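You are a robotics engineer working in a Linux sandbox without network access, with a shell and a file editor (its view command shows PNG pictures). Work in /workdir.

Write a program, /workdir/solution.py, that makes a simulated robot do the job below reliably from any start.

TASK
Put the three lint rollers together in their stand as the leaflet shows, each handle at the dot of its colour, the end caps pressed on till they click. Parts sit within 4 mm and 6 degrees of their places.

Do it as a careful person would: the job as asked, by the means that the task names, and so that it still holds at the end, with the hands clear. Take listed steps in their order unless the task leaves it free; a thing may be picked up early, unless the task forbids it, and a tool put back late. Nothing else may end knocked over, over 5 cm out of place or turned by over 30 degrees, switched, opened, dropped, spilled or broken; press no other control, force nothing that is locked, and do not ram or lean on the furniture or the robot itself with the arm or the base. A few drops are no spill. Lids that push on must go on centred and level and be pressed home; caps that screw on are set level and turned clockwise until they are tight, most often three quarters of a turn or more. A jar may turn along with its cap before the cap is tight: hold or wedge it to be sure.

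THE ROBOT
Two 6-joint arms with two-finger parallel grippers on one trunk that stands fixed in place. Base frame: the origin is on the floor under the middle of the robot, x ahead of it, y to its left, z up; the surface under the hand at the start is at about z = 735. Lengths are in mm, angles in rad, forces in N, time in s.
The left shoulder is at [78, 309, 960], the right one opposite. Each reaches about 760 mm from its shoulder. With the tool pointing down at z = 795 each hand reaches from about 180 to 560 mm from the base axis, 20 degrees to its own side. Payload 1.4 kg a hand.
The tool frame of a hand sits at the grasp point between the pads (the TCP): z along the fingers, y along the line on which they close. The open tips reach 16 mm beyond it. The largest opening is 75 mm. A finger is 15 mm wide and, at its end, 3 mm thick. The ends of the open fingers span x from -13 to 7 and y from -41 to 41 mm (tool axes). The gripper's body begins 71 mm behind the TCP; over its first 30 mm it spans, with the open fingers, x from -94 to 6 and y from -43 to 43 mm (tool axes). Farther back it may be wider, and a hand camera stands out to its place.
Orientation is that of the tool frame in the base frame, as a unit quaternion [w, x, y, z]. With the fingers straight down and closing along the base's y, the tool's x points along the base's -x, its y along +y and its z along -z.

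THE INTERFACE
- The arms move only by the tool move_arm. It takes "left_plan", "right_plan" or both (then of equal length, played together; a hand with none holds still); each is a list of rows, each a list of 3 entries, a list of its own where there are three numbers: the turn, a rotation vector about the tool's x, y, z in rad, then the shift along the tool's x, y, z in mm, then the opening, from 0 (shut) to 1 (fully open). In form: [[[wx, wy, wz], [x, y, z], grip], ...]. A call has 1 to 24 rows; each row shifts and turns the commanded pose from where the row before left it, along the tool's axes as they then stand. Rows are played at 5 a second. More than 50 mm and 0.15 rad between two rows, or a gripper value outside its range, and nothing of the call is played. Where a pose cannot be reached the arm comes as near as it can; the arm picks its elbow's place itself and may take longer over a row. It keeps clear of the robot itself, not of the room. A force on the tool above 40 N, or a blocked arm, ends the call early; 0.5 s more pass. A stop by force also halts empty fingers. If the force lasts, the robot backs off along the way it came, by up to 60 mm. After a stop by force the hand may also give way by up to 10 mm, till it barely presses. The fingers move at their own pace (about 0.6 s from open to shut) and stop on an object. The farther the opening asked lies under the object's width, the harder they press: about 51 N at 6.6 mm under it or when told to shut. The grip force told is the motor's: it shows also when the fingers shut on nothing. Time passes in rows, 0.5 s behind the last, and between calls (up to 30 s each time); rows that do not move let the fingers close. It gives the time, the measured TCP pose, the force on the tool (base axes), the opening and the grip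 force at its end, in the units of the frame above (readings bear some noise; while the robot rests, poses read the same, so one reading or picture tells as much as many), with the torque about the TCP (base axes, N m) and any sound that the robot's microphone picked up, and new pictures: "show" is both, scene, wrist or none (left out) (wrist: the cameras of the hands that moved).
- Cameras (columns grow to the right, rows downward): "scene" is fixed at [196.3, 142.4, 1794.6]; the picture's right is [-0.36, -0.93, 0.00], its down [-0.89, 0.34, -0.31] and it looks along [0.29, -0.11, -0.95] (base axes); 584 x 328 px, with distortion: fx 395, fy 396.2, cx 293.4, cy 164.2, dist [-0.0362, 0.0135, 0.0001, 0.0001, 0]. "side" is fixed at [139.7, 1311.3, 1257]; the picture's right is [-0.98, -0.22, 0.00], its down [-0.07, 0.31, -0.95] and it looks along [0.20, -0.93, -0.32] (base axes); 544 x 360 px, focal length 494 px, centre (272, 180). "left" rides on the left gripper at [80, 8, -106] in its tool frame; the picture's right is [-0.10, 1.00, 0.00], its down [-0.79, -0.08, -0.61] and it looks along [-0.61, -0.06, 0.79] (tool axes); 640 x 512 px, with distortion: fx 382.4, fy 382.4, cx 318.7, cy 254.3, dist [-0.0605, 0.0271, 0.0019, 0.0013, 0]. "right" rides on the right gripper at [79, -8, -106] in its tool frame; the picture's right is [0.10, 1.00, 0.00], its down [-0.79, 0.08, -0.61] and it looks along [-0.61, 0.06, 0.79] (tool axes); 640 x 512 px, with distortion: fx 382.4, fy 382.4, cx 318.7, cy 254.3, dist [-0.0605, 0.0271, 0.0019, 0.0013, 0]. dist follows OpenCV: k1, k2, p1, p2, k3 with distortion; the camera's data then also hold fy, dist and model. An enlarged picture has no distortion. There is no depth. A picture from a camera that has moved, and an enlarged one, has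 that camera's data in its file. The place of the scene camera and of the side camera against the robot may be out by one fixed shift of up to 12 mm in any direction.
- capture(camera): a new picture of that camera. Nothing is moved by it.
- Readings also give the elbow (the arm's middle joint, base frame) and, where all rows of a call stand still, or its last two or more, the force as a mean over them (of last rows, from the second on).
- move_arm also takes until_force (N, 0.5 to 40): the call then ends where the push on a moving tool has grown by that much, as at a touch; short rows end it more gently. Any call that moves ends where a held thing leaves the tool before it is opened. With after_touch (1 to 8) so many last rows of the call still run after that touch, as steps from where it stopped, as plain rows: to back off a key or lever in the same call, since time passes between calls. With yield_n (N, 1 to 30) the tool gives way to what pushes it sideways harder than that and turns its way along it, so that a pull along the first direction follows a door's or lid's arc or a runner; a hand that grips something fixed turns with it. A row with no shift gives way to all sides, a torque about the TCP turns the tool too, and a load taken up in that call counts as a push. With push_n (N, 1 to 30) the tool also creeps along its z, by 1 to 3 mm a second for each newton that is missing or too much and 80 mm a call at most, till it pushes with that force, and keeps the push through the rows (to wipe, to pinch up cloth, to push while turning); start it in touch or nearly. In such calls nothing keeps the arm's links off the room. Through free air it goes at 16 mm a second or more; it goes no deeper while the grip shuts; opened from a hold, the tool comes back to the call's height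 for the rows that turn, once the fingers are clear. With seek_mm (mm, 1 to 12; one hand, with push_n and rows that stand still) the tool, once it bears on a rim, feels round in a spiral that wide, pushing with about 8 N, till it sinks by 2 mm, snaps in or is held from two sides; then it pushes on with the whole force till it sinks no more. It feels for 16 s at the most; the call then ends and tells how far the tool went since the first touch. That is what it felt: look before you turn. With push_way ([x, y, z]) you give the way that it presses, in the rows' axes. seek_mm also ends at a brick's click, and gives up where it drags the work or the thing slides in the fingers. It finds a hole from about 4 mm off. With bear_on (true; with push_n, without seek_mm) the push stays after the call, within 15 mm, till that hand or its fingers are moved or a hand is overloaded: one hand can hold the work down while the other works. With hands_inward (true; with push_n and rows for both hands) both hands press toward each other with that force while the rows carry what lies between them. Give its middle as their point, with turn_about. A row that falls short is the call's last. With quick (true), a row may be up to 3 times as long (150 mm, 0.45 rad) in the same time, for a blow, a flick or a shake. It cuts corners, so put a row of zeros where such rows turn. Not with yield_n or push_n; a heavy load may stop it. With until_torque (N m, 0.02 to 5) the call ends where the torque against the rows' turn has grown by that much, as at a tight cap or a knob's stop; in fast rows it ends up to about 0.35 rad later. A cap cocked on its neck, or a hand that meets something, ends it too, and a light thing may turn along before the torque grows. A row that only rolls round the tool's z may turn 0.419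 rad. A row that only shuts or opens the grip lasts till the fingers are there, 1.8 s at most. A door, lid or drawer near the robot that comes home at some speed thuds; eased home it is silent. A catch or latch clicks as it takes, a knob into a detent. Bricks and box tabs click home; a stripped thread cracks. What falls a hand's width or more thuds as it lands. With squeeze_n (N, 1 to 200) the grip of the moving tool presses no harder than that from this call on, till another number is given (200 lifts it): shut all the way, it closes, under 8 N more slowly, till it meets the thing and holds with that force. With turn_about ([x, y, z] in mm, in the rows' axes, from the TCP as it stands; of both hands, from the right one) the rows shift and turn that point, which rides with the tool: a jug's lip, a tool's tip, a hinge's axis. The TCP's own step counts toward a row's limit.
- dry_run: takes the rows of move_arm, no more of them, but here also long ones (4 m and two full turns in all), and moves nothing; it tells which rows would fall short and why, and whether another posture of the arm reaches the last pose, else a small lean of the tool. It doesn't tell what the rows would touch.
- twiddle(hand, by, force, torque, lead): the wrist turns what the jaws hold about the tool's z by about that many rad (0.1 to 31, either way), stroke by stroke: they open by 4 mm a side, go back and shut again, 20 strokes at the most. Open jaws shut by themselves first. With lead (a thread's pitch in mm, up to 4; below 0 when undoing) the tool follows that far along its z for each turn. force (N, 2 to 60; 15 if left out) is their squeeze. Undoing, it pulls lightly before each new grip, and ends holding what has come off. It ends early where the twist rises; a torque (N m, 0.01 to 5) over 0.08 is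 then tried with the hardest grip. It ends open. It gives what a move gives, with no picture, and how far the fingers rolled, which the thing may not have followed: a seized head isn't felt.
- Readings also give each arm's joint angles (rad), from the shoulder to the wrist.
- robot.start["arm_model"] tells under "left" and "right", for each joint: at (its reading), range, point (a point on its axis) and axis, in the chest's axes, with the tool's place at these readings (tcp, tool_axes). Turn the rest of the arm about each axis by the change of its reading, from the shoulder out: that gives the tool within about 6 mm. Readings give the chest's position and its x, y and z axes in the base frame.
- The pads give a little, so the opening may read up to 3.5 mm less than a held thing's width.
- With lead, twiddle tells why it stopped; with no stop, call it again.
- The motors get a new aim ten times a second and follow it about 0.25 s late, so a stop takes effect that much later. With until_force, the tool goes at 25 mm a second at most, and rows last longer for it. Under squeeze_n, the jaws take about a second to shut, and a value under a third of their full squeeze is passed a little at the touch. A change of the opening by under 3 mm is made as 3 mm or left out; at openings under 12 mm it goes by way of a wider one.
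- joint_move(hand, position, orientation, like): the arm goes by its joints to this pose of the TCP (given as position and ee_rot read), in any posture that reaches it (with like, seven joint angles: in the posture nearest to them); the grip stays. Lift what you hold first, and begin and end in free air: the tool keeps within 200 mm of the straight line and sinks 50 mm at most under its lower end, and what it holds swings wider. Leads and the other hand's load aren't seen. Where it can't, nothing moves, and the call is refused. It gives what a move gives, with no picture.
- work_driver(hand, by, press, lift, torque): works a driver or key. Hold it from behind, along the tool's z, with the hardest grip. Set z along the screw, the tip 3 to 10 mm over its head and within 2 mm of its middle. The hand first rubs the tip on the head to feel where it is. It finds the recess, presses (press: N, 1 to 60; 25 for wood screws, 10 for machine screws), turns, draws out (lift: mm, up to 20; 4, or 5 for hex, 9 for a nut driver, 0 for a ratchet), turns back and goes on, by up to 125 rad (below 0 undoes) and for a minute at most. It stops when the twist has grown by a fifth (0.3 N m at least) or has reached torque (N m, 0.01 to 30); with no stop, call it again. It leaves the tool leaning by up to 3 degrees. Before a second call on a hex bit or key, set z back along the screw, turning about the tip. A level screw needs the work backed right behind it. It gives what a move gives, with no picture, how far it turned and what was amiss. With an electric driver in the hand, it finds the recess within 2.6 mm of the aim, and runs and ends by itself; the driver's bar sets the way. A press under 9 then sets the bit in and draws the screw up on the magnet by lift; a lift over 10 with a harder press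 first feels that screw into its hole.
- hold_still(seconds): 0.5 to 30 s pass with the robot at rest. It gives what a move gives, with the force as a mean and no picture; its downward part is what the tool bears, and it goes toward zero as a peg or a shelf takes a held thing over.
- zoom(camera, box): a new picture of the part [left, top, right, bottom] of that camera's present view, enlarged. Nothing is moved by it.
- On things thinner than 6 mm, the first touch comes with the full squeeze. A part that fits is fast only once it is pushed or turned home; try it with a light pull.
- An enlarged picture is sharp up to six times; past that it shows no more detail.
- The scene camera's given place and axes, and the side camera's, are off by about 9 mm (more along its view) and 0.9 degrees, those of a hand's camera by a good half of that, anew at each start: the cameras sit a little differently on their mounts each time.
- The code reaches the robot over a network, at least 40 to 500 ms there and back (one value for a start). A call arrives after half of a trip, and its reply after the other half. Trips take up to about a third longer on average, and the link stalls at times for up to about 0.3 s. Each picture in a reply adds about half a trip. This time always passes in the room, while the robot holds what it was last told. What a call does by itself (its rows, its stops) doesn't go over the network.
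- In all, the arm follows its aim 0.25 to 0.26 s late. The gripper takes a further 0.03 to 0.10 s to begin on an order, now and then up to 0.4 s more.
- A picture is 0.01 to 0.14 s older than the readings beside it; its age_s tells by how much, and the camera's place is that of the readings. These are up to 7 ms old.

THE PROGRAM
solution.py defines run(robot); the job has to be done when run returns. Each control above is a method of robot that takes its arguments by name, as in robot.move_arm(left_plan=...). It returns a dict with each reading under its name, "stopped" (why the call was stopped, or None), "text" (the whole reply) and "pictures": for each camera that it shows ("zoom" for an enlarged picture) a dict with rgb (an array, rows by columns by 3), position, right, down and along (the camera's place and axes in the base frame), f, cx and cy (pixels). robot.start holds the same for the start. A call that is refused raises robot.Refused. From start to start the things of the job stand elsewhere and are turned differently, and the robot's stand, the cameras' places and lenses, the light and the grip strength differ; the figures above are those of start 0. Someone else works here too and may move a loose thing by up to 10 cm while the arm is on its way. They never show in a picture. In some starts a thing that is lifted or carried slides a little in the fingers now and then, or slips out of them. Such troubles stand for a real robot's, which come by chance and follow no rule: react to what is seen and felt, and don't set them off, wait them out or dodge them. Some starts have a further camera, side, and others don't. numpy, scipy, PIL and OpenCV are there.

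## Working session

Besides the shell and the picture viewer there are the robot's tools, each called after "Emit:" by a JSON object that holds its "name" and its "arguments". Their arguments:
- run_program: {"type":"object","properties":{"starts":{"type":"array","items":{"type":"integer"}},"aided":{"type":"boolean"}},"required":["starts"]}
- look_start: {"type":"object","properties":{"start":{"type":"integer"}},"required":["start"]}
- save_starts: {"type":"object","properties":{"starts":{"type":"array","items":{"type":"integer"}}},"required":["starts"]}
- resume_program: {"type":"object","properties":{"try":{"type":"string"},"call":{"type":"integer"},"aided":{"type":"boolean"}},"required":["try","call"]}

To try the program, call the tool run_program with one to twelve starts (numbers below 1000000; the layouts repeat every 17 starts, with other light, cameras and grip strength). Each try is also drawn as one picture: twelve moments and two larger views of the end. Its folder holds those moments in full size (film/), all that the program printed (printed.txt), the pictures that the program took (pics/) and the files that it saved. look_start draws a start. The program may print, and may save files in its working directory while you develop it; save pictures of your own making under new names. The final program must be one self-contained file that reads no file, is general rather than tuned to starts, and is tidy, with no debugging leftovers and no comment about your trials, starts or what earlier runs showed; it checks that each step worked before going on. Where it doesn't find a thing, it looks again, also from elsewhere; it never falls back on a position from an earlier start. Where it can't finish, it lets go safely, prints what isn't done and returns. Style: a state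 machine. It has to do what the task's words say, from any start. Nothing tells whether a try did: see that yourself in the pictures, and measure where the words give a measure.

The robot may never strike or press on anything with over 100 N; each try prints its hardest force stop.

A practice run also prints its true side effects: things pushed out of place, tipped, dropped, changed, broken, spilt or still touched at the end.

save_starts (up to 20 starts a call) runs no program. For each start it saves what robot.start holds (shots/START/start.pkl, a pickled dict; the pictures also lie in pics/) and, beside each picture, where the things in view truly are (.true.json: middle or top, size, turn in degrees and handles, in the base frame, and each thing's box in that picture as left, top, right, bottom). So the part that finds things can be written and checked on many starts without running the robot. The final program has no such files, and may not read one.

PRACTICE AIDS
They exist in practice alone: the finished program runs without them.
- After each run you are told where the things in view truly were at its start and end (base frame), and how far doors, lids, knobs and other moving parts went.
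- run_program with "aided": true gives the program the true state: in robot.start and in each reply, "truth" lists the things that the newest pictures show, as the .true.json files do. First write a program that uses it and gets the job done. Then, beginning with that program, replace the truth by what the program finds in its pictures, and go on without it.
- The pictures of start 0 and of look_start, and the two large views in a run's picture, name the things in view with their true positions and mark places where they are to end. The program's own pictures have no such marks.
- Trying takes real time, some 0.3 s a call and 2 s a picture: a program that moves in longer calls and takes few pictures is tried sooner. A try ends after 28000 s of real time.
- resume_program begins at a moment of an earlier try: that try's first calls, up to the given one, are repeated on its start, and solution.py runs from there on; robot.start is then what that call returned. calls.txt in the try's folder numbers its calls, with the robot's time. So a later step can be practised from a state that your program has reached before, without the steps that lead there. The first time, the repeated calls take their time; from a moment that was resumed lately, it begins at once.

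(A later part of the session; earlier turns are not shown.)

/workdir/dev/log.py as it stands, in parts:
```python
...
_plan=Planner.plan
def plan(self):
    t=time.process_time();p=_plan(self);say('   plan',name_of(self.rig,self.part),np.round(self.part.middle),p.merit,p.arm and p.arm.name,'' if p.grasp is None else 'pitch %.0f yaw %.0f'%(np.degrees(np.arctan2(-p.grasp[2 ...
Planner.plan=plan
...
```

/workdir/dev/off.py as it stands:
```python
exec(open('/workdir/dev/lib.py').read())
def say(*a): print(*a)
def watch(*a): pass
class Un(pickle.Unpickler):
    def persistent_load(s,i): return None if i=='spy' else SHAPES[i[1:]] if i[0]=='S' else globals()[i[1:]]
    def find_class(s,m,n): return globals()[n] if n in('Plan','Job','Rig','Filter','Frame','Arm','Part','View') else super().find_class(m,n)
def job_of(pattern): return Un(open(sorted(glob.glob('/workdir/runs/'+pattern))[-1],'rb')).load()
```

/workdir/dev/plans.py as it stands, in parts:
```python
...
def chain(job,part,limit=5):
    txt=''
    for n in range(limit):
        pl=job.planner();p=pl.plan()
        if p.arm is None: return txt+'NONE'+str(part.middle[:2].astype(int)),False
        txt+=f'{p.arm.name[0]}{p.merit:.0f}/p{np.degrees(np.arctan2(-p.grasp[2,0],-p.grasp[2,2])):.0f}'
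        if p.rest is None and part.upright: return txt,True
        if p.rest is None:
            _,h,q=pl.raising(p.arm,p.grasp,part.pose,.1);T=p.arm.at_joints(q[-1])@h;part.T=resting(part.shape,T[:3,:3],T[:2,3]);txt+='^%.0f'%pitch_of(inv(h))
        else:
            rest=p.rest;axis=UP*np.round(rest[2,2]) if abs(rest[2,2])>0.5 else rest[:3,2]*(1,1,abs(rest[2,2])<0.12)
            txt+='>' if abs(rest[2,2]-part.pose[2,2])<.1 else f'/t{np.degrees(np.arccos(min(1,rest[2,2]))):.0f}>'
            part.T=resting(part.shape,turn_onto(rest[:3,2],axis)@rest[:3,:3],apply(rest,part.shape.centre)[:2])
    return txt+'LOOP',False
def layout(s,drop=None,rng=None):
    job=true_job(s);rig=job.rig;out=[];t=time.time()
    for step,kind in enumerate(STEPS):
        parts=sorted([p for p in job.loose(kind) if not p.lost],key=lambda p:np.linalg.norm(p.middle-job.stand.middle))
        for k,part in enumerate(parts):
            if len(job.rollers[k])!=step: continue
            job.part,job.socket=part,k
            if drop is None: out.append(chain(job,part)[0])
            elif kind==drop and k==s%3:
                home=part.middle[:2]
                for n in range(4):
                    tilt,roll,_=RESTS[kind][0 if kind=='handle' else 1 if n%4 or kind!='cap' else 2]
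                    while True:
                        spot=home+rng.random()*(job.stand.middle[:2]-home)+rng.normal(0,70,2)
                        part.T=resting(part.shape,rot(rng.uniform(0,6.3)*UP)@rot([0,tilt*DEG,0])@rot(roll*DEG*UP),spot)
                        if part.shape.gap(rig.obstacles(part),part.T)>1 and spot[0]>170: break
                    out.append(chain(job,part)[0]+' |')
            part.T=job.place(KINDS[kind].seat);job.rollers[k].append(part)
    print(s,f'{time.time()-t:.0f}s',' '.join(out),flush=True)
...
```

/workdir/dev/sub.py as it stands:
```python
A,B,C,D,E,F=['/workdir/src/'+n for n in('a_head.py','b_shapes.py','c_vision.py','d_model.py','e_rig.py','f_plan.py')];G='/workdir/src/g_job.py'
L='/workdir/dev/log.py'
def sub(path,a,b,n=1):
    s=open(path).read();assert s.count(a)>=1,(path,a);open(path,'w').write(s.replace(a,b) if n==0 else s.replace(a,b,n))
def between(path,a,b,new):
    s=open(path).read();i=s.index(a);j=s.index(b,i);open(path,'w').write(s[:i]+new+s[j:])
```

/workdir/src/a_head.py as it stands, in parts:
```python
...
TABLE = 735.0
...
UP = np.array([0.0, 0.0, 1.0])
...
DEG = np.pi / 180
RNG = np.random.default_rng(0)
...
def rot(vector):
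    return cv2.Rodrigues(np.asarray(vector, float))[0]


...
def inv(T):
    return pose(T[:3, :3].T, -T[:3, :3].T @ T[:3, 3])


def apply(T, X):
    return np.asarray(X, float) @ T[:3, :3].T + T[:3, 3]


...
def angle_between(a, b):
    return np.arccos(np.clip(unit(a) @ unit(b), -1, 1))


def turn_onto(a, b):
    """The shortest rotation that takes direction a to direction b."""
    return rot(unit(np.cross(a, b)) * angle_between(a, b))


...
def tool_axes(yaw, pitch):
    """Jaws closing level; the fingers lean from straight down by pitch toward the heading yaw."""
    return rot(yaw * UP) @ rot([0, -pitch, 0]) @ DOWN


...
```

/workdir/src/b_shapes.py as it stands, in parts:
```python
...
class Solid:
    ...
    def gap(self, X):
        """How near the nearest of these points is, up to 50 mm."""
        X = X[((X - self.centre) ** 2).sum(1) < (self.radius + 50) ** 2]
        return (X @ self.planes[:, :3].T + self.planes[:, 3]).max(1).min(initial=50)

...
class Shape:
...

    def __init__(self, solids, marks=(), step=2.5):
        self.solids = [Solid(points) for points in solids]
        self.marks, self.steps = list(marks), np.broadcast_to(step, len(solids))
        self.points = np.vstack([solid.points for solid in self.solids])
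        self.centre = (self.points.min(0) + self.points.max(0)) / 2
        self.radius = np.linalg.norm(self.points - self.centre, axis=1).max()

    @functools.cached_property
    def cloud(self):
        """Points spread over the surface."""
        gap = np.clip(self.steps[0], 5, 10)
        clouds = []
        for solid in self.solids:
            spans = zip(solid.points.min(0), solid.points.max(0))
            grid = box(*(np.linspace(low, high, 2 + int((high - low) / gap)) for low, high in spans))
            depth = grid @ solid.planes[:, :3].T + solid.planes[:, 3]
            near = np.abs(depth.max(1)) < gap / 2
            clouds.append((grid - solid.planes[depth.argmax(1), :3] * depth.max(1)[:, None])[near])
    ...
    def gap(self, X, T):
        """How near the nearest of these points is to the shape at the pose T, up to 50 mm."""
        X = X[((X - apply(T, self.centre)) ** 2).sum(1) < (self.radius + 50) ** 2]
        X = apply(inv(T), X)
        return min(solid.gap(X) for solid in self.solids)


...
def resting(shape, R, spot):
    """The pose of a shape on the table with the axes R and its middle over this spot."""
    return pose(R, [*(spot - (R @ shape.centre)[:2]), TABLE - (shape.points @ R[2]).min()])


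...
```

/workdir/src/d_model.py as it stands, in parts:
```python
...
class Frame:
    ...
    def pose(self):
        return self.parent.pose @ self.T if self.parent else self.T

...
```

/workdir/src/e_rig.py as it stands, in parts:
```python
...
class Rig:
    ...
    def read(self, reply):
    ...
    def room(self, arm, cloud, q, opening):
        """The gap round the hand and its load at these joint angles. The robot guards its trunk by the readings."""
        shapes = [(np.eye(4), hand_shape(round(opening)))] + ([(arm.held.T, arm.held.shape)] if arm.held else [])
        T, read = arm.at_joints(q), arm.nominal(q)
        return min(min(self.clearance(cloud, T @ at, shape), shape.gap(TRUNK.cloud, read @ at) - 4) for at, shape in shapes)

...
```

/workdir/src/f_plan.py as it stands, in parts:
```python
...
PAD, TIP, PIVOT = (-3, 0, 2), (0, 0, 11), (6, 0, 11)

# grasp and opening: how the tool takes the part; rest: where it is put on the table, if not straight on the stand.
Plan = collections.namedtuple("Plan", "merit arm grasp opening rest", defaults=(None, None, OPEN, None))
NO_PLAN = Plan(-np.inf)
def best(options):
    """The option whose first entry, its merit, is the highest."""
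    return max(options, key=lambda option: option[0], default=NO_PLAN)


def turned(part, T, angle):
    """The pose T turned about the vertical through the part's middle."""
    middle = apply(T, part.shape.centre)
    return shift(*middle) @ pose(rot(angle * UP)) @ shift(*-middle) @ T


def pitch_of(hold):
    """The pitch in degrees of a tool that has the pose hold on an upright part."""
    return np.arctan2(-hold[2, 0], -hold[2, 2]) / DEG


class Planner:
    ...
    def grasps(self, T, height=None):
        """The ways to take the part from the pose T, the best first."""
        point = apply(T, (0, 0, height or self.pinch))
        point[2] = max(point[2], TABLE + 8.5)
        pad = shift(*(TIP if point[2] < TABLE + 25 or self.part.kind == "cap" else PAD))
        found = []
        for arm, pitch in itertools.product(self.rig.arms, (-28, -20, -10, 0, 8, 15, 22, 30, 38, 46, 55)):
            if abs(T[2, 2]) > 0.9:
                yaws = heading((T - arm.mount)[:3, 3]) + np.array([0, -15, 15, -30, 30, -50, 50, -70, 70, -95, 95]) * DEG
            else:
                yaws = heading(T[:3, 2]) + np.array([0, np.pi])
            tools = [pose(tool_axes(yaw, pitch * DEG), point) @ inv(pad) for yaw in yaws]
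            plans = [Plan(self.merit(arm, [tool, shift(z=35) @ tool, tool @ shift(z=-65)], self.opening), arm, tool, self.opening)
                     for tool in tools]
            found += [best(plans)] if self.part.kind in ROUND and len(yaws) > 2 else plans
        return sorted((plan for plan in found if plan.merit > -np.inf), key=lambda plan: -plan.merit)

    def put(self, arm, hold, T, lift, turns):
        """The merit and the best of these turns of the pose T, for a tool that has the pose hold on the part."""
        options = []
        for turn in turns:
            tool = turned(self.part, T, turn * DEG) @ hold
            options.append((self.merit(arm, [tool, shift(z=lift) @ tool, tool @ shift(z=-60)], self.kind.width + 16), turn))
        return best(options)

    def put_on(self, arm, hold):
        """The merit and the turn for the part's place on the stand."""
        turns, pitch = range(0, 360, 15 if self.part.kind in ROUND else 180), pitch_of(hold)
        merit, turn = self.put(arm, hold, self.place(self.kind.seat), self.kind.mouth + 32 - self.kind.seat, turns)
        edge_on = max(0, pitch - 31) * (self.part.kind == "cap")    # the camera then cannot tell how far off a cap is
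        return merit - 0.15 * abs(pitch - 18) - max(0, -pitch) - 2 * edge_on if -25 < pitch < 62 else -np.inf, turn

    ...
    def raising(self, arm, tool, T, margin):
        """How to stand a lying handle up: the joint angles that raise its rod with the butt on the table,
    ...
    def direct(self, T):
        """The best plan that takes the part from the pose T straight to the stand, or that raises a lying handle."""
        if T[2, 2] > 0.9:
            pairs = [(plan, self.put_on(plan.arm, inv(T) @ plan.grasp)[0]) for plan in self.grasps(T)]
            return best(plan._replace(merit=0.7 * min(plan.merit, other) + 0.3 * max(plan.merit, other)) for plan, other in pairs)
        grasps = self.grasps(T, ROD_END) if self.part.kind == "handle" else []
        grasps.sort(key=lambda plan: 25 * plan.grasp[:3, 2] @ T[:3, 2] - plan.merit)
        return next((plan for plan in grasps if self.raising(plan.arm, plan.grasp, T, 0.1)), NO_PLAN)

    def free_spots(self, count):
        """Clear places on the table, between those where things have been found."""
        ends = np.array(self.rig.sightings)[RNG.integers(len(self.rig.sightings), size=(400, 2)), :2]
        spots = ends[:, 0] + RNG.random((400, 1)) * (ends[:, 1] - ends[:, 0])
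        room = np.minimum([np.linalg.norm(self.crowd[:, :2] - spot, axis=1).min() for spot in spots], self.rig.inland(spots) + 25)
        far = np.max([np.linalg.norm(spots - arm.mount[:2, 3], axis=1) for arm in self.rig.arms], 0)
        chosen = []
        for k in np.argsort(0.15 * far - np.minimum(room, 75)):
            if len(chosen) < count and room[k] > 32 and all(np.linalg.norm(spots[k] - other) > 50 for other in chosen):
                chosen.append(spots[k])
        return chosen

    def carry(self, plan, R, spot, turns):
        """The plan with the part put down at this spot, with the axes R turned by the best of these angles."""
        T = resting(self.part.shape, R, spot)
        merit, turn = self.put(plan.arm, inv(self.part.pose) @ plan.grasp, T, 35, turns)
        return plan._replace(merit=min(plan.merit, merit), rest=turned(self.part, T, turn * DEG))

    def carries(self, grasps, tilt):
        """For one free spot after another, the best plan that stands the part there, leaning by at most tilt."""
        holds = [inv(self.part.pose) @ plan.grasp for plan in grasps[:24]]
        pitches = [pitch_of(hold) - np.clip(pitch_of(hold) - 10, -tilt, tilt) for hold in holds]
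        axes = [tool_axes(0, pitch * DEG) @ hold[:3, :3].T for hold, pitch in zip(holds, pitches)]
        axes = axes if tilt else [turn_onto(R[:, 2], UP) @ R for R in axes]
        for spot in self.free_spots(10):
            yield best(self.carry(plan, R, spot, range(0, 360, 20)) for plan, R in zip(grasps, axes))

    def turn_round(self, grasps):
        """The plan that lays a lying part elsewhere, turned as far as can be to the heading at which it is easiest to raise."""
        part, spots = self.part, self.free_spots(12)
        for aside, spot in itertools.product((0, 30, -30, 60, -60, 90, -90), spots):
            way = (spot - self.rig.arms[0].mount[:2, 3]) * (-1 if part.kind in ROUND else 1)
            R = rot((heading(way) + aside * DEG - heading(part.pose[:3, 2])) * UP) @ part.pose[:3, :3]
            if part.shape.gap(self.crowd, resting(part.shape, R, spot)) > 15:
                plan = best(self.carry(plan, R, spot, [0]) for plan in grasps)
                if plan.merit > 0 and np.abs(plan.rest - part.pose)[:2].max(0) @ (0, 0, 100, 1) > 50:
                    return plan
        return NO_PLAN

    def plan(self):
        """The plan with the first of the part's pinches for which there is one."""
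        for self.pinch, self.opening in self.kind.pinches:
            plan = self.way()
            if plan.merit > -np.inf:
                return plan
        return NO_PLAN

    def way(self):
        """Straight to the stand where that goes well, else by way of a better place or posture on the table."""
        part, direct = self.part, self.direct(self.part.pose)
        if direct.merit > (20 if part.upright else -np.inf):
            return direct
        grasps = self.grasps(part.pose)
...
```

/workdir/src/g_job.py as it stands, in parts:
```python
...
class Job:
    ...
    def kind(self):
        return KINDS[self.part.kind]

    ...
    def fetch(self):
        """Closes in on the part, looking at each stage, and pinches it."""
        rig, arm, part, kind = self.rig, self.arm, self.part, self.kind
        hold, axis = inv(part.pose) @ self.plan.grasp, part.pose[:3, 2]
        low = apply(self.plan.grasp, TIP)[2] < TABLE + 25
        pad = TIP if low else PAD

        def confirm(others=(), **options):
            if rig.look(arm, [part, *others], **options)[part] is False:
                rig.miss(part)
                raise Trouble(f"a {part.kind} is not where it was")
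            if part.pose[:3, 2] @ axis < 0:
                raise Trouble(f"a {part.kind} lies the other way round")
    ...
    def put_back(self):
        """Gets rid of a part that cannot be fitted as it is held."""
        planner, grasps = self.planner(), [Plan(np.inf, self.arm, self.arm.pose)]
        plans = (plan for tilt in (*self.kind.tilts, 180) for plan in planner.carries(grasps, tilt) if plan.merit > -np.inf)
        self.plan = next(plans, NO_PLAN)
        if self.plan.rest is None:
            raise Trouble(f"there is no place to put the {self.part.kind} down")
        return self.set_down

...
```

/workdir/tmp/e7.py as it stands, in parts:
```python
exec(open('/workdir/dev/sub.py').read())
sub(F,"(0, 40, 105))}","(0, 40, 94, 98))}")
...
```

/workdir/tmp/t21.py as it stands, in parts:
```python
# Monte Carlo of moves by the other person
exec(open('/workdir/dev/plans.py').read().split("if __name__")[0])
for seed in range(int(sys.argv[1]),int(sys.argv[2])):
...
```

```bash
cd /workdir; sed -i "s/tilt,roll,_=RESTS\[kind\]\[0 if kind=='handle' else 1 if n%4 or kind!='cap' else 2\]/tilt,roll,_=(180,0,0) if kind=='cap' and n else RESTS[kind][kind!='handle']/" dev/plans.py; (OMP_NUM_THREADS=1 timeout 550 python3 dev/plans.py cap 0 1 2 3 4 5 6 7 8 > tmp/p0.txt &  OMP_NUM_THREADS=1 timeout 550 python3 dev/plans.py cap 9 10 11 12 13 14 15 16 > tmp/p1.txt; wait); cat tmp/p0.txt tmp/p1.txt
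```

```text
0 13s l45/p-0/t40>l39/p30 | l32/p46/t98>r47/p-0/t40>l39/p30 | l35/p46/t98>r40/p-0/t40>l39/p30 | NONE[597 201] |
1 19s r42/p-0/t40>l39/p15 | r29/p46/t98>r39/p-0/t40>l39/p15 | r28/p46/t98>r39/p-0/t40>l39/p15 | r31/p46/t98>r33/p-0/t40>l40/p15 |
2 14s r49/p-0/t40>l28/p38 | r42/p46/t98>r43/p-0/t40>l28/p38 | l41/p46/t98>l37/p-0/t40>l28/p38 | l41/p46/t98>l31/p-0/t40>l28/p38 |
3 21s l25/p-10>r42/p-10/t40>l40/p22 | r41/p46/t98>l41/p30/t40>l40/p22 | l34/p46/t98>l45/p-0/t40>l40/p22 | r39/p46/t98>l42/p46/t40>l40/p22 |
4 18s l33/p-0/t40>l40/p22 | l33/p46/t98>r47/p-0/t40>l39/p22 | NONE[533 221] | l34/p46/t98>r47/p-0/t40>l40/p22 |
5 19s l43/p22/t40>l38/p22 | r36/p46/t98>l40/p-10>l41/p-10>l40/p-10>l40/p-10>LOOP | r42/p46/t98>r31/p-0/t40>l38/p22 | r42/p46/t98>l43/p-10>l42/p-10>r23/p-0/t40>l38/p22 |
6 15s l35/p15/t40>l40/p22 | NONE[534 303] | r35/p46/t98>r38/p-0/t40>l40/p22 | l35/p46/t98>l38/p-0/t40>l39/p22 |
7 16s l47/p-0/t40>l39/p30 | r41/p46/t98>r43/p-0/t40>l39/p30 | r41/p46/t98>l43/p46/t40>l39/p30 | r41/p46/t98>l43/p46/t40>l39/p30 |
8 19s r42/p-28/t40>l40/p22 | r41/p46/t98>l47/p46/t40>l40/p22 | r41/p46/t98>l47/p46/t40>l40/p22 | r41/p46/t98>l47/p46/t40>l40/p22 |
9 21s r42/p46/t40>l39/p22 | l24/p46/t98>l40/p-0/t40>l39/p22 | r25/p-28>r37/p46/t98>l30/p22/t40>l39/p22 | l39/p46/t98>r44/p-0/t40>l40/p22 |
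10 20s l26/p-20>l41/p30/t40>l40/p22 | r32/p46/t98>l48/p-0/t40>l40/p22 | r37/p46/t98>l48/p-0/t40>l40/p22 | l36/p46/t98>l45/p-10/t40>l40/p22 |
11 19s r43/p-0/t40>l38/p22 | r38/p-28>r35/p46/t98>r41/p-28>l44/p-10>l43/p-10>LOOP | r42/p46/t98>l40/p-10>l44/p-10>l44/p-10>l43/p-10>LOOP | r42/p46/t98>l42/p-10>l42/p-10>r40/p-28>r39/p-28>LOOP |
12 20s l25/p-10/t40>l40/p22 | r37/p46/t98>l44/p-20>l42/p-10>l45/p30/t40>l38/p15 | r42/p46/t98>r21/p-0/t40>l39/p22 | r23/p46/t98>r41/p-20>l43/p30/t40>l38/p15 |
13 19s l39/p22/t40>l39/p15 | r28/p46/t98>r23/p-0/t40>l39/p15 | r42/p46/t98>r29/p-0/t40>l40/p15 | r42/p46/t98>r38/p-0/t40>l39/p15 |
14 18s l45/p-0/t40>l38/p22 | r38/p46/t98>r40/p-28>r36/p46>r34/p46>l42/p-10>LOOP | r37/p46/t98>l32/p-10>l31/p-10>l31/p-10>r40/p46>LOOP | r42/p46/t98>l41/p-10>l39/p-10>l37/p-10>r37/p-28>LOOP |
15 17s r37/p30>l42/p46/t40>l40/p22 | r42/p46/t98>r43/p-10/t40>l39/p22 | r40/p46/t98>r42/p15/t40>l40/p22 | r40/p46/t98>r42/p15/t40>l40/p22 |
16 15s NONE[271 159] | NONE[188  74] | NONE[423 204] | r40/p46/t98>r40/p-28>r41/p15/t40>l38/p15 |
```

```bash
cd /workdir; for f in runs/03[4-9]*/dev.txt runs/04[0-7]*/dev.txt; do grep -A3 "move_arm stopped.*left the tool" $f | grep -E "^#" | head -9 | grep -E "RECOVER|STAND_H|BRING|SET_DOWN|RELEASE|watch|INSERT" | sed -E "s|^|$(echo $f | cut -d/ -f2) |; s/ F \[[^]]*\]//" | cut -c1-110; done; ls -d runs/03[4-9]* runs/04[0-7]* | wc -l; grep -l thud runs/03[4-9]*/dev.txt runs/04[0-7]*/dev.txt | wc -l
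```

```text
034_start16 #236 t343.9 RECOVER handle1 l [304. 382. 950.] p18 o 0.00 g 42.90 | in hand [-0.6  0.1  2.6] a47 t
035_start0 #153 t202.0 RECOVER handle0 l [358. 371. 939.] p32 o 0.00 g 39.40 | in hand [-4.8 -0.4 11.8] a52 ti
040_start23 #260 t396.9 RECOVER handle2 l [435. 574. 791.] p3 o 0.00 g 41.20 | in hand [23.3  0.7 31. ] a40 ti
040_start23 #509 t804.2 RECOVER cap0 l [357. 259. 791.] p15 o 15.50 g 0.00 | in hand [ 0.2  0.  11.2] a15 tilt
040_start25 #214 t285.1 STAND_HANDLE handle2 l [379. 415. 919.] p40 o 6.80 g 52.30 | in hand [20.7 -0.1 23.3] 
041_start33 #258 t359.0 RECOVER handle2 l [412. 411. 782.] p6 o 0.00 g 43.40 | in hand [19.  -0.3 24.8] a40 ti
047_start54 #297 t394.6 RECOVER handle1 l [468. 294. 975.] p22 o 0.00 g 45.90 | in hand [-4.2 -0.1  0.6] a22 t
047_start54 #586 t812.8 RECOVER cap1 l [412. 136. 914.] p17 o 8.00 g 0.00 | in hand [-1.1  0.1 10.9] a15 tilt 
047_start59 #644 t991.1 RECOVER cap0 l [ 416.  453. 1012.] p37 o 0.00 g 22.50 | in hand [-0.7 -0.4 14.3] a49 t
65
5
```

```bash
cd /workdir; cat > tmp/e8.py <<'EOF'
exec(open('/workdir/dev/sub.py').read())
sub(F,'''# grasp and opening: how the tool takes the part; rest''','''# hold and opening: the tool's pose on the part, and how wide it comes; rest''')
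sub(F,'"merit arm grasp opening rest"','"merit arm hold opening rest"')
sub(F,"self.opening), arm, tool, self.opening)","self.opening), arm, inv(T) @ tool, self.opening)")
sub(F,"self.put_on(plan.arm, inv(T) @ plan.grasp)[0]","self.put_on(plan.arm, plan.hold)[0]")
sub(F,"25 * plan.grasp[:3, 2] @ T[:3, 2] - plan.merit","25 * plan.hold[2, 2] - plan.merit")
sub(F,"self.raising(plan.arm, plan.grasp, T, 0.1)","self.raising(plan.arm, T @ plan.hold, T, 0.1)")
sub(F,'''    def free_spots(self, count):
''','''    @functools.cached_property
    def free_spots(self):
''')
sub(F,"if len(chosen) < count and room[k]","if len(chosen) < 12 and room[k]")
s=open(F).read();i=s.index("    def carry(self")
open(F,'w').write(s[:i]+'''    def carry(self, plan, R, spot, turns):
        """The plan with the part put down at this spot, with the axes R turned by the best of these angles."""
        T = resting(self.part.shape, R, spot)
        merit, turn = self.put(plan.arm, plan.hold, T, 35, turns)
        return plan._replace(merit=min(plan.merit, merit), rest=turned(self.part, T, turn * DEG))

    def carries(self, grasps, tilt):
        """For one free spot after another, the best plan that stands the part there, leaning by at most tilt."""
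        options = []
        for plan in grasps[:24]:
            pitch = pitch_of(plan.hold) - np.clip(pitch_of(plan.hold) - 10, -tilt, tilt)
            R = tool_axes(0, pitch * DEG) @ plan.hold[:3, :3].T
            if -55 < pitch < 80:
                options.append((plan, R if tilt else turn_onto(R[:, 2], UP) @ R))
        for spot in self.free_spots:
            yield best(self.carry(plan, R, spot, range(0, 360, 20)) for plan, R in options)

    def stand_up(self, T):
        """The plan that raises the part from the lying pose T, or that sets a cap from its top onto its edge."""
        direct, grasps = self.direct(T), self.grasps(T)
        tilts = [tilt for tilt in self.kind.tilts if tilt < angle_between(T[:3, 2], UP) / DEG - 45]
        return direct if direct.arm else next((plan for tilt in tilts for plan in self.carries(grasps, tilt) if plan.merit > 0), NO_PLAN)

    def turn_round(self):
        """The plan that lays the part at another place and heading, if possible one from which it can be stood up."""
        part, grasps, plans = self.part, self.grasps(self.part.pose), []
        for spot, turn in itertools.product(self.free_spots, range(0, 360, 30)):
            R = rot(turn * DEG * UP) @ part.pose[:3, :3]
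            if part.shape.gap(self.crowd, resting(part.shape, R, spot)) > 15:
                plans.append(best(self.carry(plan, R, spot, [0]) for plan in grasps))
        plans = sorted((plan for plan in plans if plan.merit > 0), key=lambda plan: RNG.uniform(0, 10) - plan.merit)
        return next((plan for plan in plans[:25] if self.stand_up(plan.rest).merit > 25), plans[0] if plans else NO_PLAN)

    def upright(self):
        """Straight to the stand where that goes well, else by way of a better place on the table."""
        direct = self.direct(self.part.pose)
        if direct.merit > 20:
            return direct
        enough = max(direct.merit, 0) + 5
        return next((plan for plan in self.carries(self.grasps(self.part.pose), 0)
                     if plan.merit > (enough if direct.arm else -20) and self.direct(plan.rest).merit > enough), direct)

    def plan(self):
        """The next move, with the first of the part's pinches that allows one."""
        for self.pinch, self.opening in self.kind.pinches:
            plan = self.upright() if self.part.upright else self.stand_up(self.part.pose)
            if not (plan.arm or self.part.upright):
                plan = self.turn_round()
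            if plan.merit > -np.inf:
                return plan
        return NO_PLAN
''')
sub(G,'''        hold, axis = inv(part.pose) @ self.plan.grasp, part.pose[:3, 2]
        low = apply(self.plan.grasp, TIP)[2] < TABLE + 25''','''        hold, axis = self.plan.hold, part.pose[:3, 2]
        low = apply(part.pose @ hold, TIP)[2] < TABLE + 25''')
sub(G,"[Plan(np.inf, self.arm, self.arm.pose)]","[Plan(np.inf, self.arm, inv(self.part.T))]")
sub(L,"t=time.process_time();p=_plan(self);","t=time.process_time();p=_plan(self);g=None if p.hold is None else self.part.pose@p.hold;")
sub(L,"p.grasp","g",0)
P='/workdir/dev/plans.py'
sub(P,"        txt+=f'{p.arm","        g=part.pose@p.hold;txt+=f'{p.arm")
sub(P,"p.grasp","g",0)
EOF
python3 tmp/e8.py; grep -n "\.grasp\b" src/*.py; (OMP_NUM_THREADS=1 timeout 550 python3 dev/plans.py cap 0 1 2 3 4 5 6 7 8 > tmp/p0.txt &  OMP_NUM_THREADS=1 timeout 550 python3 dev/plans.py cap 9 10 11 12 13 14 15 16 > tmp/p1.txt; wait); cat tmp/p0.txt tmp/p1.txt
```

```text
0 12s l45/p-0/t40>l39/p30 | l32/p46/t98>r47/p-0/t40>l39/p30 | l35/p46/t98>l26/p-0/t40>l39/p30 | NONE[597 201] |
1 16s r42/p0/t40>l40/p15 | r40/p46/t98>r29/p0/t40>l40/p15 | l33/p46/t98>l36/p0/t40>l40/p15 | r31/p46/t98>r38/p0/t40>l39/p15 |
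2 13s r49/p0/t40>l28/p38 | r42/p46/t98>r43/p-0/t40>l28/p38 | l41/p46/t98>l32/p-0/t40>l28/p38 | r42/p46/t98>r43/p-0/t40>l28/p38 |
3 18s l42/p-28>l43/p-28/t40>l40/p22 | r41/p46/t98>l42/p38/t40>l40/p22 | l22/p46/t98>l33/p0/t40>l40/p22 | r41/p46/t98>l41/p30/t40>l40/p22 |
4 16s l33/p-0/t40>l40/p22 | l40/p46/t98>r46/p0/t40>l40/p22 | NONE[533 221] | l26/p46/t98>r46/p0/t40>l40/p22 |
5 29s l43/p22/t40>l38/p22 | l40/p46/t98>l42/p-28>l38/p22/t40>l38/p22 | r42/p46/t98>l43/p-20>l32/p15/t40>l39/p22 | r42/p46/t98>r42/p-28>r42/p-0/t40>l39/p22 |
6 15s l35/p15/t40>l39/p22 | NONE[534 303] | r36/p46/t98>r40/p0/t40>l40/p22 | l34/p46/t98>l39/p-0/t40>l40/p22 |
7 13s l47/p-0/t40>l39/p30 | l41/p46/t98>l43/p0/t40>l39/p30 | r41/p46/t98>r43/p0/t40>l39/p30 | r41/p46/t98>l43/p46/t40>l39/p30 |
8 15s r42/p-28/t40>l40/p22 | r37/p46/t98>l46/p46/t40>l40/p22 | r41/p46/t98>l48/p46/t40>l39/p22 | r41/p46/t98>l46/p46/t40>l40/p22 |
9 53s r42/p46/t40>l39/p22 | l32/p46/t98>l37/p-0/t40>l39/p22 | l25/p-28>r23/p46/t98>r42/p-0/t40>l39/p22 | r27/p46/t98>l45/p38/t40>l39/p22 |
10 18s l27/p-28>l36/p-0/t40>l40/p22 | r33/p46/t98>l48/p46/t40>l40/p22 | r35/p46/t98>l48/p0/t40>l40/p22 | r38/p46/t98>l46/p0/t40>l40/p22 |
11 36s r45/p-0/t40>l38/p22 | r38/p-28>r42/p46/t98>l42/p-10>l44/p38/t40>l39/p22 | r42/p46/t98>l41/p-10>r39/p0/t40>l38/p22 | r42/p46/t98>l41/p-10>r46/p0/t40>l38/p22 |
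12 34s l25/p-10/t40>l38/p22 | r37/p46/t98>l45/p-20>l41/p30/t40>l37/p15 | r38/p46/t98>l44/p-20>l43/p30/t40>l38/p15 | r23/p46/t98>r41/p-20>r41/p0/t40>l39/p15 |
13 15s l38/p22/t40>l39/p15 | r28/p46/t98>r28/p-0/t40>l39/p15 | r42/p46/t98>r38/p-0/t40>l40/p15 | r42/p46/t98>r23/p-0/t40>l39/p15 |
14 28s l44/p-0/t40>l38/p22 | r38/p46/t98>r43/p-28>r44/p22/t40>l38/p22 | r42/p46/t98>r41/p-28>r38/p15/t40>l36/p22 | r42/p46/t98>r43/p-28>r40/p0/t40>l38/p22 |
15 18s r48/p46>l43/p-28/t40>l40/p22 | r42/p46/t98>r43/p-20/t40>l40/p22 | r42/p46/t98>r43/p-10/t40>l40/p22 | r42/p46/t98>r43/p-20/t40>l40/p22 |
16 14s NONE[271 159] | NONE[188  74] | NONE[423 204] | r41/p46/t98>r28/p0/t40>l39/p15 |
```

```bash
cd /workdir; ls; ls src dev tmp | head -120; wc -l src/*.py; cat tmp/resume
```

```text
dev
pics
runs
shots
solution.py
src
start0
tmp
dev:
base0.py
build.py
calfit.py
ctx.sh
dims.py
fake.py
ffit.py
guard.py
k0.py
kfit.py
kin0.py
lib.py
log.py
lst.py
m1.py
mont.py
off.py
pinch.sh
plans.py
replay.py
show.py
show.sh
slides.py
stat.py
sub.py
surv.py
tools.py
vis0.py
x1.py
x10.py
x11.py
x12.py
x13.py
x2.py
x3.py
x4.py
x5.py
x6.py
x7.py
x8.py
x9.py

src:
a_head.py
b_shapes.py
c_vision.py
d_model.py
e_rig.py
f_plan.py
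g_job.py

tmp:
a.png
bak1
bak2
bak3
bak4
bak5
bak6
bak7
cal_004_start2.pkl
cal_004_start25.pkl
cal_004_start9.pkl
cams.pkl
drops.txt
e.py
e1.py
e2.py
e3.py
e4.py
e5.py
e6.py
e7.py
e8.py
finger.npy
fits.pkl
fits2.pkl
holes.pkl
m.jpg
m.png
m2.png
mc0.txt
mc1.txt
o.jpg
p0.txt
p1.py
p1.txt
p2.py
p2.txt
pa.txt
pb.txt
r1.py
r2.py
resume
sc14.png
side2.png
slides.txt
t.py
t10.py
t11.py
t12.py
t13.py
t14.py
t15.py
t16.py
t2.py
t20.py
t21.py
t22.py
t23.py
t24.py
t3.py
t4.py
t5.py
t6.py
t7.py
t8.py
t9.py
   95 src/a_head.py
  203 src/b_shapes.py
  184 src/c_vision.py
  239 src/d_model.py
  459 src/e_rig.py
  201 src/f_plan.py
  504 src/g_job.py
 1885 total
/workdir/runs/047_start54/job0586_recover.pkl
```

```bash
cd /workdir; cat src/f_plan.py
```

```text
# ---------------------------------------------------------------- planning

# pinches: where on its axis the part is taken and how far the fingers are opened for that, then the same where room is short;
# width: how thick it is there; mouth and seat: the heights at which its underside meets its support and comes to rest,
# over the stand's foot or the handle's; bevel: the depth of the lead-in;
# tilts: by how many degrees it may lean when it is let go on the table, so that it falls onto its foot (a cap: or its edge).
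Kind = collections.namedtuple("Kind", "pinches width squeeze mouth bevel seat tilts")
KINDS = {"handle": Kind([(140, 28), (155, 20), (110, 20)], 8, 200, STAND_TOP, 4, 8, (0,)),
         "spool": Kind([(54, 50), (68, 38)], 23, 22, HANDLE_LENGTH, 1, COLLAR_TOP, (0, 10, 18)),
         "refill": Kind([(48, 62), (63, 51)], 38, 12, COLLAR_TOP + SPOOL_HEIGHT, 1, COLLAR_TOP + FLANGE_TOP, (0, 10, 18)),
         "cap": Kind([(8.5, 56), (8.5, 47)], 36, 42, HANDLE_LENGTH, 1, COLLAR_TOP + SPOOL_HEIGHT, (0, 40, 94, 98))}
ROD_END = HANDLE_LENGTH - 5.5    # where a lying handle is pinched to raise it
# Points of the tool: where the pads take a thing, where they take a low one, and where a loosely held rod turns.
PAD, TIP, PIVOT = (-3, 0, 2), (0, 0, 11), (6, 0, 11)

# hold and opening: the tool's pose on the part, and how wide it comes; rest: where it is put on the table, if not straight on the stand.
Plan = collections.namedtuple("Plan", "merit arm hold opening rest", defaults=(None, None, OPEN, None))
NO_PLAN = Plan(-np.inf)


def best(options):
    """The option whose first entry, its merit, is the highest."""
    return max(options, key=lambda option: option[0], default=NO_PLAN)


def turned(part, T, angle):
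    """The pose T turned about the vertical through the part's middle."""
    middle = apply(T, part.shape.centre)
    return shift(*middle) @ pose(rot(angle * UP)) @ shift(*-middle) @ T


def pitch_of(hold):
    """The pitch in degrees of a tool that has the pose hold on an upright part."""
    return np.arctan2(-hold[2, 0], -hold[2, 2]) / DEG


class Planner:
    """Finds how to bring one part from where it is to its place."""

    def __init__(self, rig, part, place):
        self.rig, self.part, self.kind, self.place = rig, part, KINDS[part.kind], place
        self.cloud = rig.obstacles(part)
        self.crowd = np.vstack([self.cloud, rig.clutter])
        self.pinch, self.opening = self.kind.pinches[0]

    def merit(self, arm, poses, opening):
        """How well these tool poses suit the arm, by the room its joints and its hand have."""
        hand = hand_shape(opening)
        heights = apply(poses[0], hand.points[hand.points[:, 2] < 0])[:, 2] - TABLE
        if heights.min() < 6 or arm.margin(arm.inverse(poses[0])) < -0.1:
            return -np.inf
        margin = min(arm.margin(arm.solve(T, 1)) for T in poses)
        if margin < 0.06:
            return -np.inf
        gap, unknown = (min(hand.gap(cloud, T) for T in poses) for cloud in (self.cloud, self.rig.clutter))
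        if gap < 4:
            return -np.inf
        aside = angle_between(poses[0][:3, 1], np.cross(UP, (poses[0] - arm.mount)[:3, 3])) / DEG
        change = RNG.uniform(0, 5 * min(int(self.part.failures), 3))    # what has failed is tried in another way
        return min(margin, 0.2) * 50 + min(margin, 0.45) * 20 + min(gap, 20) + 0.7 * np.clip(unknown, -20, 15) - 0.08 * aside - change

    def grasps(self, T, height=None):
        """The ways to take the part from the pose T, the best first."""
        point = apply(T, (0, 0, height or self.pinch))
        point[2] = max(point[2], TABLE + 8.5)
        pad = shift(*(TIP if point[2] < TABLE + 25 or self.part.kind == "cap" else PAD))
        found = []
        for arm, pitch in itertools.product(self.rig.arms, (-28, -20, -10, 0, 8, 15, 22, 30, 38, 46, 55)):
            if abs(T[2, 2]) > 0.9:
                yaws = heading((T - arm.mount)[:3, 3]) + np.array([0, -15, 15, -30, 30, -50, 50, -70, 70, -95, 95]) * DEG
            else:
                yaws = heading(T[:3, 2]) + np.array([0, np.pi])
            tools = [pose(tool_axes(yaw, pitch * DEG), point) @ inv(pad) for yaw in yaws]
            plans = [Plan(self.merit(arm, [tool, shift(z=35) @ tool, tool @ shift(z=-65)], self.opening), arm, inv(T) @ tool, self.opening)
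                     for tool in tools]
            found += [best(plans)] if self.part.kind in ROUND and len(yaws) > 2 else plans
        return sorted((plan for plan in found if plan.merit > -np.inf), key=lambda plan: -plan.merit)

    def put(self, arm, hold, T, lift, turns):
        """The merit and the best of these turns of the pose T, for a tool that has the pose hold on the part."""
        options = []
        for turn in turns:
            tool = turned(self.part, T, turn * DEG) @ hold
            options.append((self.merit(arm, [tool, shift(z=lift) @ tool, tool @ shift(z=-60)], self.kind.width + 16), turn))
        return best(options)

    def put_on(self, arm, hold):
        """The merit and the turn for the part's place on the stand."""
        turns, pitch = range(0, 360, 15 if self.part.kind in ROUND else 180), pitch_of(hold)
        merit, turn = self.put(arm, hold, self.place(self.kind.seat), self.kind.mouth + 32 - self.kind.seat, turns)
        edge_on = max(0, pitch - 31) * (self.part.kind == "cap")    # the camera then cannot tell how far off a cap is
        return merit - 0.15 * abs(pitch - 18) - max(0, -pitch) - 2 * edge_on if -25 < pitch < 62 else -np.inf, turn

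    def path(self, arm, ways, margin):
        """The joint angles for these pairs of poses of the tool and the handle, or None if one is out of reach or not free."""
        path = []
        for tool, T in ways[::-1]:
            path.insert(0, arm.solve(tool, 2))
            if arm.margin(path[0]) < margin or min(hand_shape(8).gap(self.cloud, tool), self.part.shape.gap(self.cloud, T)) < 80 * margin:
                return None
        return path

    def raising(self, arm, tool, T, margin):
        """How to stand a lying handle up: the joint angles that raise its rod with the butt on the table,
        its pose in the hand after that, and the joint angles that turn it upright just over the table."""
        butt, pivot, rod = apply(T, (0, 0, 5)) - 4 * UP, apply(tool, PIVOT), unit(T[:3, 2] * (1, 1, 0))
        across, pitch = np.cross(rod, UP), np.arcsin(tool[:3, 2] @ rod) / DEG
        options = itertools.product(range(-10, 25, 5), range(0, 150, 30), (40, 46, 52)) if tool[:3, 0] @ rod < 0 else []
        for last, drag, lean in sorted(options, key=lambda option: np.dot(option, (8, 1, 6))):
            if drag and self.rig.inland(butt - drag * rod) < -12:
                continue
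            rise, ways = (last + 90 - lean) * DEG, []
            for k in np.linspace(0.1, 1, 7):
                raised = shift(*(butt - k * (5 * rise + drag) * rod)) @ pose(rot(across * k * rise)) @ shift(*-butt)
                tilted = rot(across * k * k * (last - pitch) * DEG) @ tool[:3, :3]
                ways.append((pose(tilted, apply(raised, pivot)) @ inv(shift(*PIVOT)), raised @ T))
            hand, handle = ways[-1]
            foot, turn = apply(handle, (0, 0, 5)), rotvec(turn_onto(handle[:3, 2], UP))
            moves = [shift(*(foot + k * (butt + 35 * rod - foot))[:2], TABLE + 18) @ pose(rot(k * turn)) @ shift(*-foot)
                     for k in np.linspace(0, 1, 5)]
            ways += [(move @ hand, move @ handle) for move in moves]
            path = self.path(arm, ways + [(ways[-1][0] @ shift(z=-35), ways[-1][1])], margin)
            if path:
                return path[:7], inv(hand) @ handle, path[7:-1]
        return None

    def direct(self, T):
        """The best plan that takes the part from the pose T straight to the stand, or that raises a lying handle."""
        if T[2, 2] > 0.9:
            pairs = [(plan, self.put_on(plan.arm, plan.hold)[0]) for plan in self.grasps(T)]
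            return best(plan._replace(merit=0.7 * min(plan.merit, other) + 0.3 * max(plan.merit, other)) for plan, other in pairs)
        grasps = self.grasps(T, ROD_END) if self.part.kind == "handle" else []
        grasps.sort(key=lambda plan: 25 * plan.hold[2, 2] - plan.merit)
        return next((plan for plan in grasps if self.raising(plan.arm, T @ plan.hold, T, 0.1)), NO_PLAN)

    def free_spots(self):
        """Clear places on the table, between those where things have been found."""
        ends = np.array(self.rig.sightings)[RNG.integers(len(self.rig.sightings), size=(400, 2)), :2]
        spots = ends[:, 0] + RNG.random((400, 1)) * (ends[:, 1] - ends[:, 0])
        room = np.minimum([np.linalg.norm(self.crowd[:, :2] - spot, axis=1).min() for spot in spots], self.rig.inland(spots) + 25)
        far = np.max([np.linalg.norm(spots - arm.mount[:2, 3], axis=1) for arm in self.rig.arms], 0)
        chosen = []
        for k in np.argsort(0.15 * far - np.minimum(room, 75)):
            if len(chosen) < 12 and room[k] > 32 and all(np.linalg.norm(spots[k] - other) > 50 for other in chosen):
                chosen.append(spots[k])
        return chosen

    def carry(self, plan, R, spot, turns):
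        """The plan with the part put down at this spot, with the axes R turned by the best of these angles."""
        T = resting(self.part.shape, R, spot)
        merit, turn = self.put(plan.arm, plan.hold, T, 35, turns)
        return plan._replace(merit=min(plan.merit, merit), rest=turned(self.part, T, turn * DEG))

    def carries(self, grasps, tilt):
        """For one free spot after another, the best plan that stands the part there, leaning by at most tilt."""
        options = []
        for plan in grasps[:24]:
            pitch = pitch_of(plan.hold) - np.clip(pitch_of(plan.hold) - 10, -tilt, tilt)
            R = tool_axes(0, pitch * DEG) @ plan.hold[:3, :3].T
            if -55 < pitch < 80:
                options.append((plan, R if tilt else turn_onto(R[:, 2], UP) @ R))
        for spot in self.free_spots:
            yield best(self.carry(plan, R, spot, range(0, 360, 20)) for plan, R in options)

    def stand_up(self, T):
        """The plan that raises the part from the lying pose T, or that sets a cap from its top onto its edge."""
        direct, grasps = self.direct(T), self.grasps(T)
        tilts = [tilt for tilt in self.kind.tilts if tilt < angle_between(T[:3, 2], UP) / DEG - 45]
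        return direct if direct.arm else next((plan for tilt in tilts for plan in self.carries(grasps, tilt) if plan.merit > 0), NO_PLAN)

    def turn_round(self):
        """The plan that lays the part at another place and heading, if possible one from which it can be stood up."""
        part, grasps, plans = self.part, self.grasps(self.part.pose), []
        for spot, turn in itertools.product(self.free_spots, range(0, 360, 30)):
            R = rot(turn * DEG * UP) @ part.pose[:3, :3]
            if part.shape.gap(self.crowd, resting(part.shape, R, spot)) > 15:
                plans.append(best(self.carry(plan, R, spot, [0]) for plan in grasps))
        plans = sorted((plan for plan in plans if plan.merit > 0), key=lambda plan: RNG.uniform(0, 10) - plan.merit)
        return next((plan for plan in plans[:25] if self.stand_up(plan.rest).merit > 25), plans[0] if plans else NO_PLAN)

    def upright(self):
        """Straight to the stand where that goes well, else by way of a better place on the table."""
        direct = self.direct(self.part.pose)
        if direct.merit > 20:
            return direct
        enough = max(direct.merit, 0) + 5
        return next((plan for plan in self.carries(self.grasps(self.part.pose), 0)
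                     if plan.merit > (enough if direct.arm else -20) and self.direct(plan.rest).merit > enough), direct)

    def plan(self):
        """The next move, with the first of the part's pinches that allows one."""
        for self.pinch, self.opening in self.kind.pinches:
            plan = self.upright() if self.part.upright else self.stand_up(self.part.pose)
            if not (plan.arm or self.part.upright):
                plan = self.turn_round()
            if plan.merit > -np.inf:
                return plan
        return NO_PLAN
```

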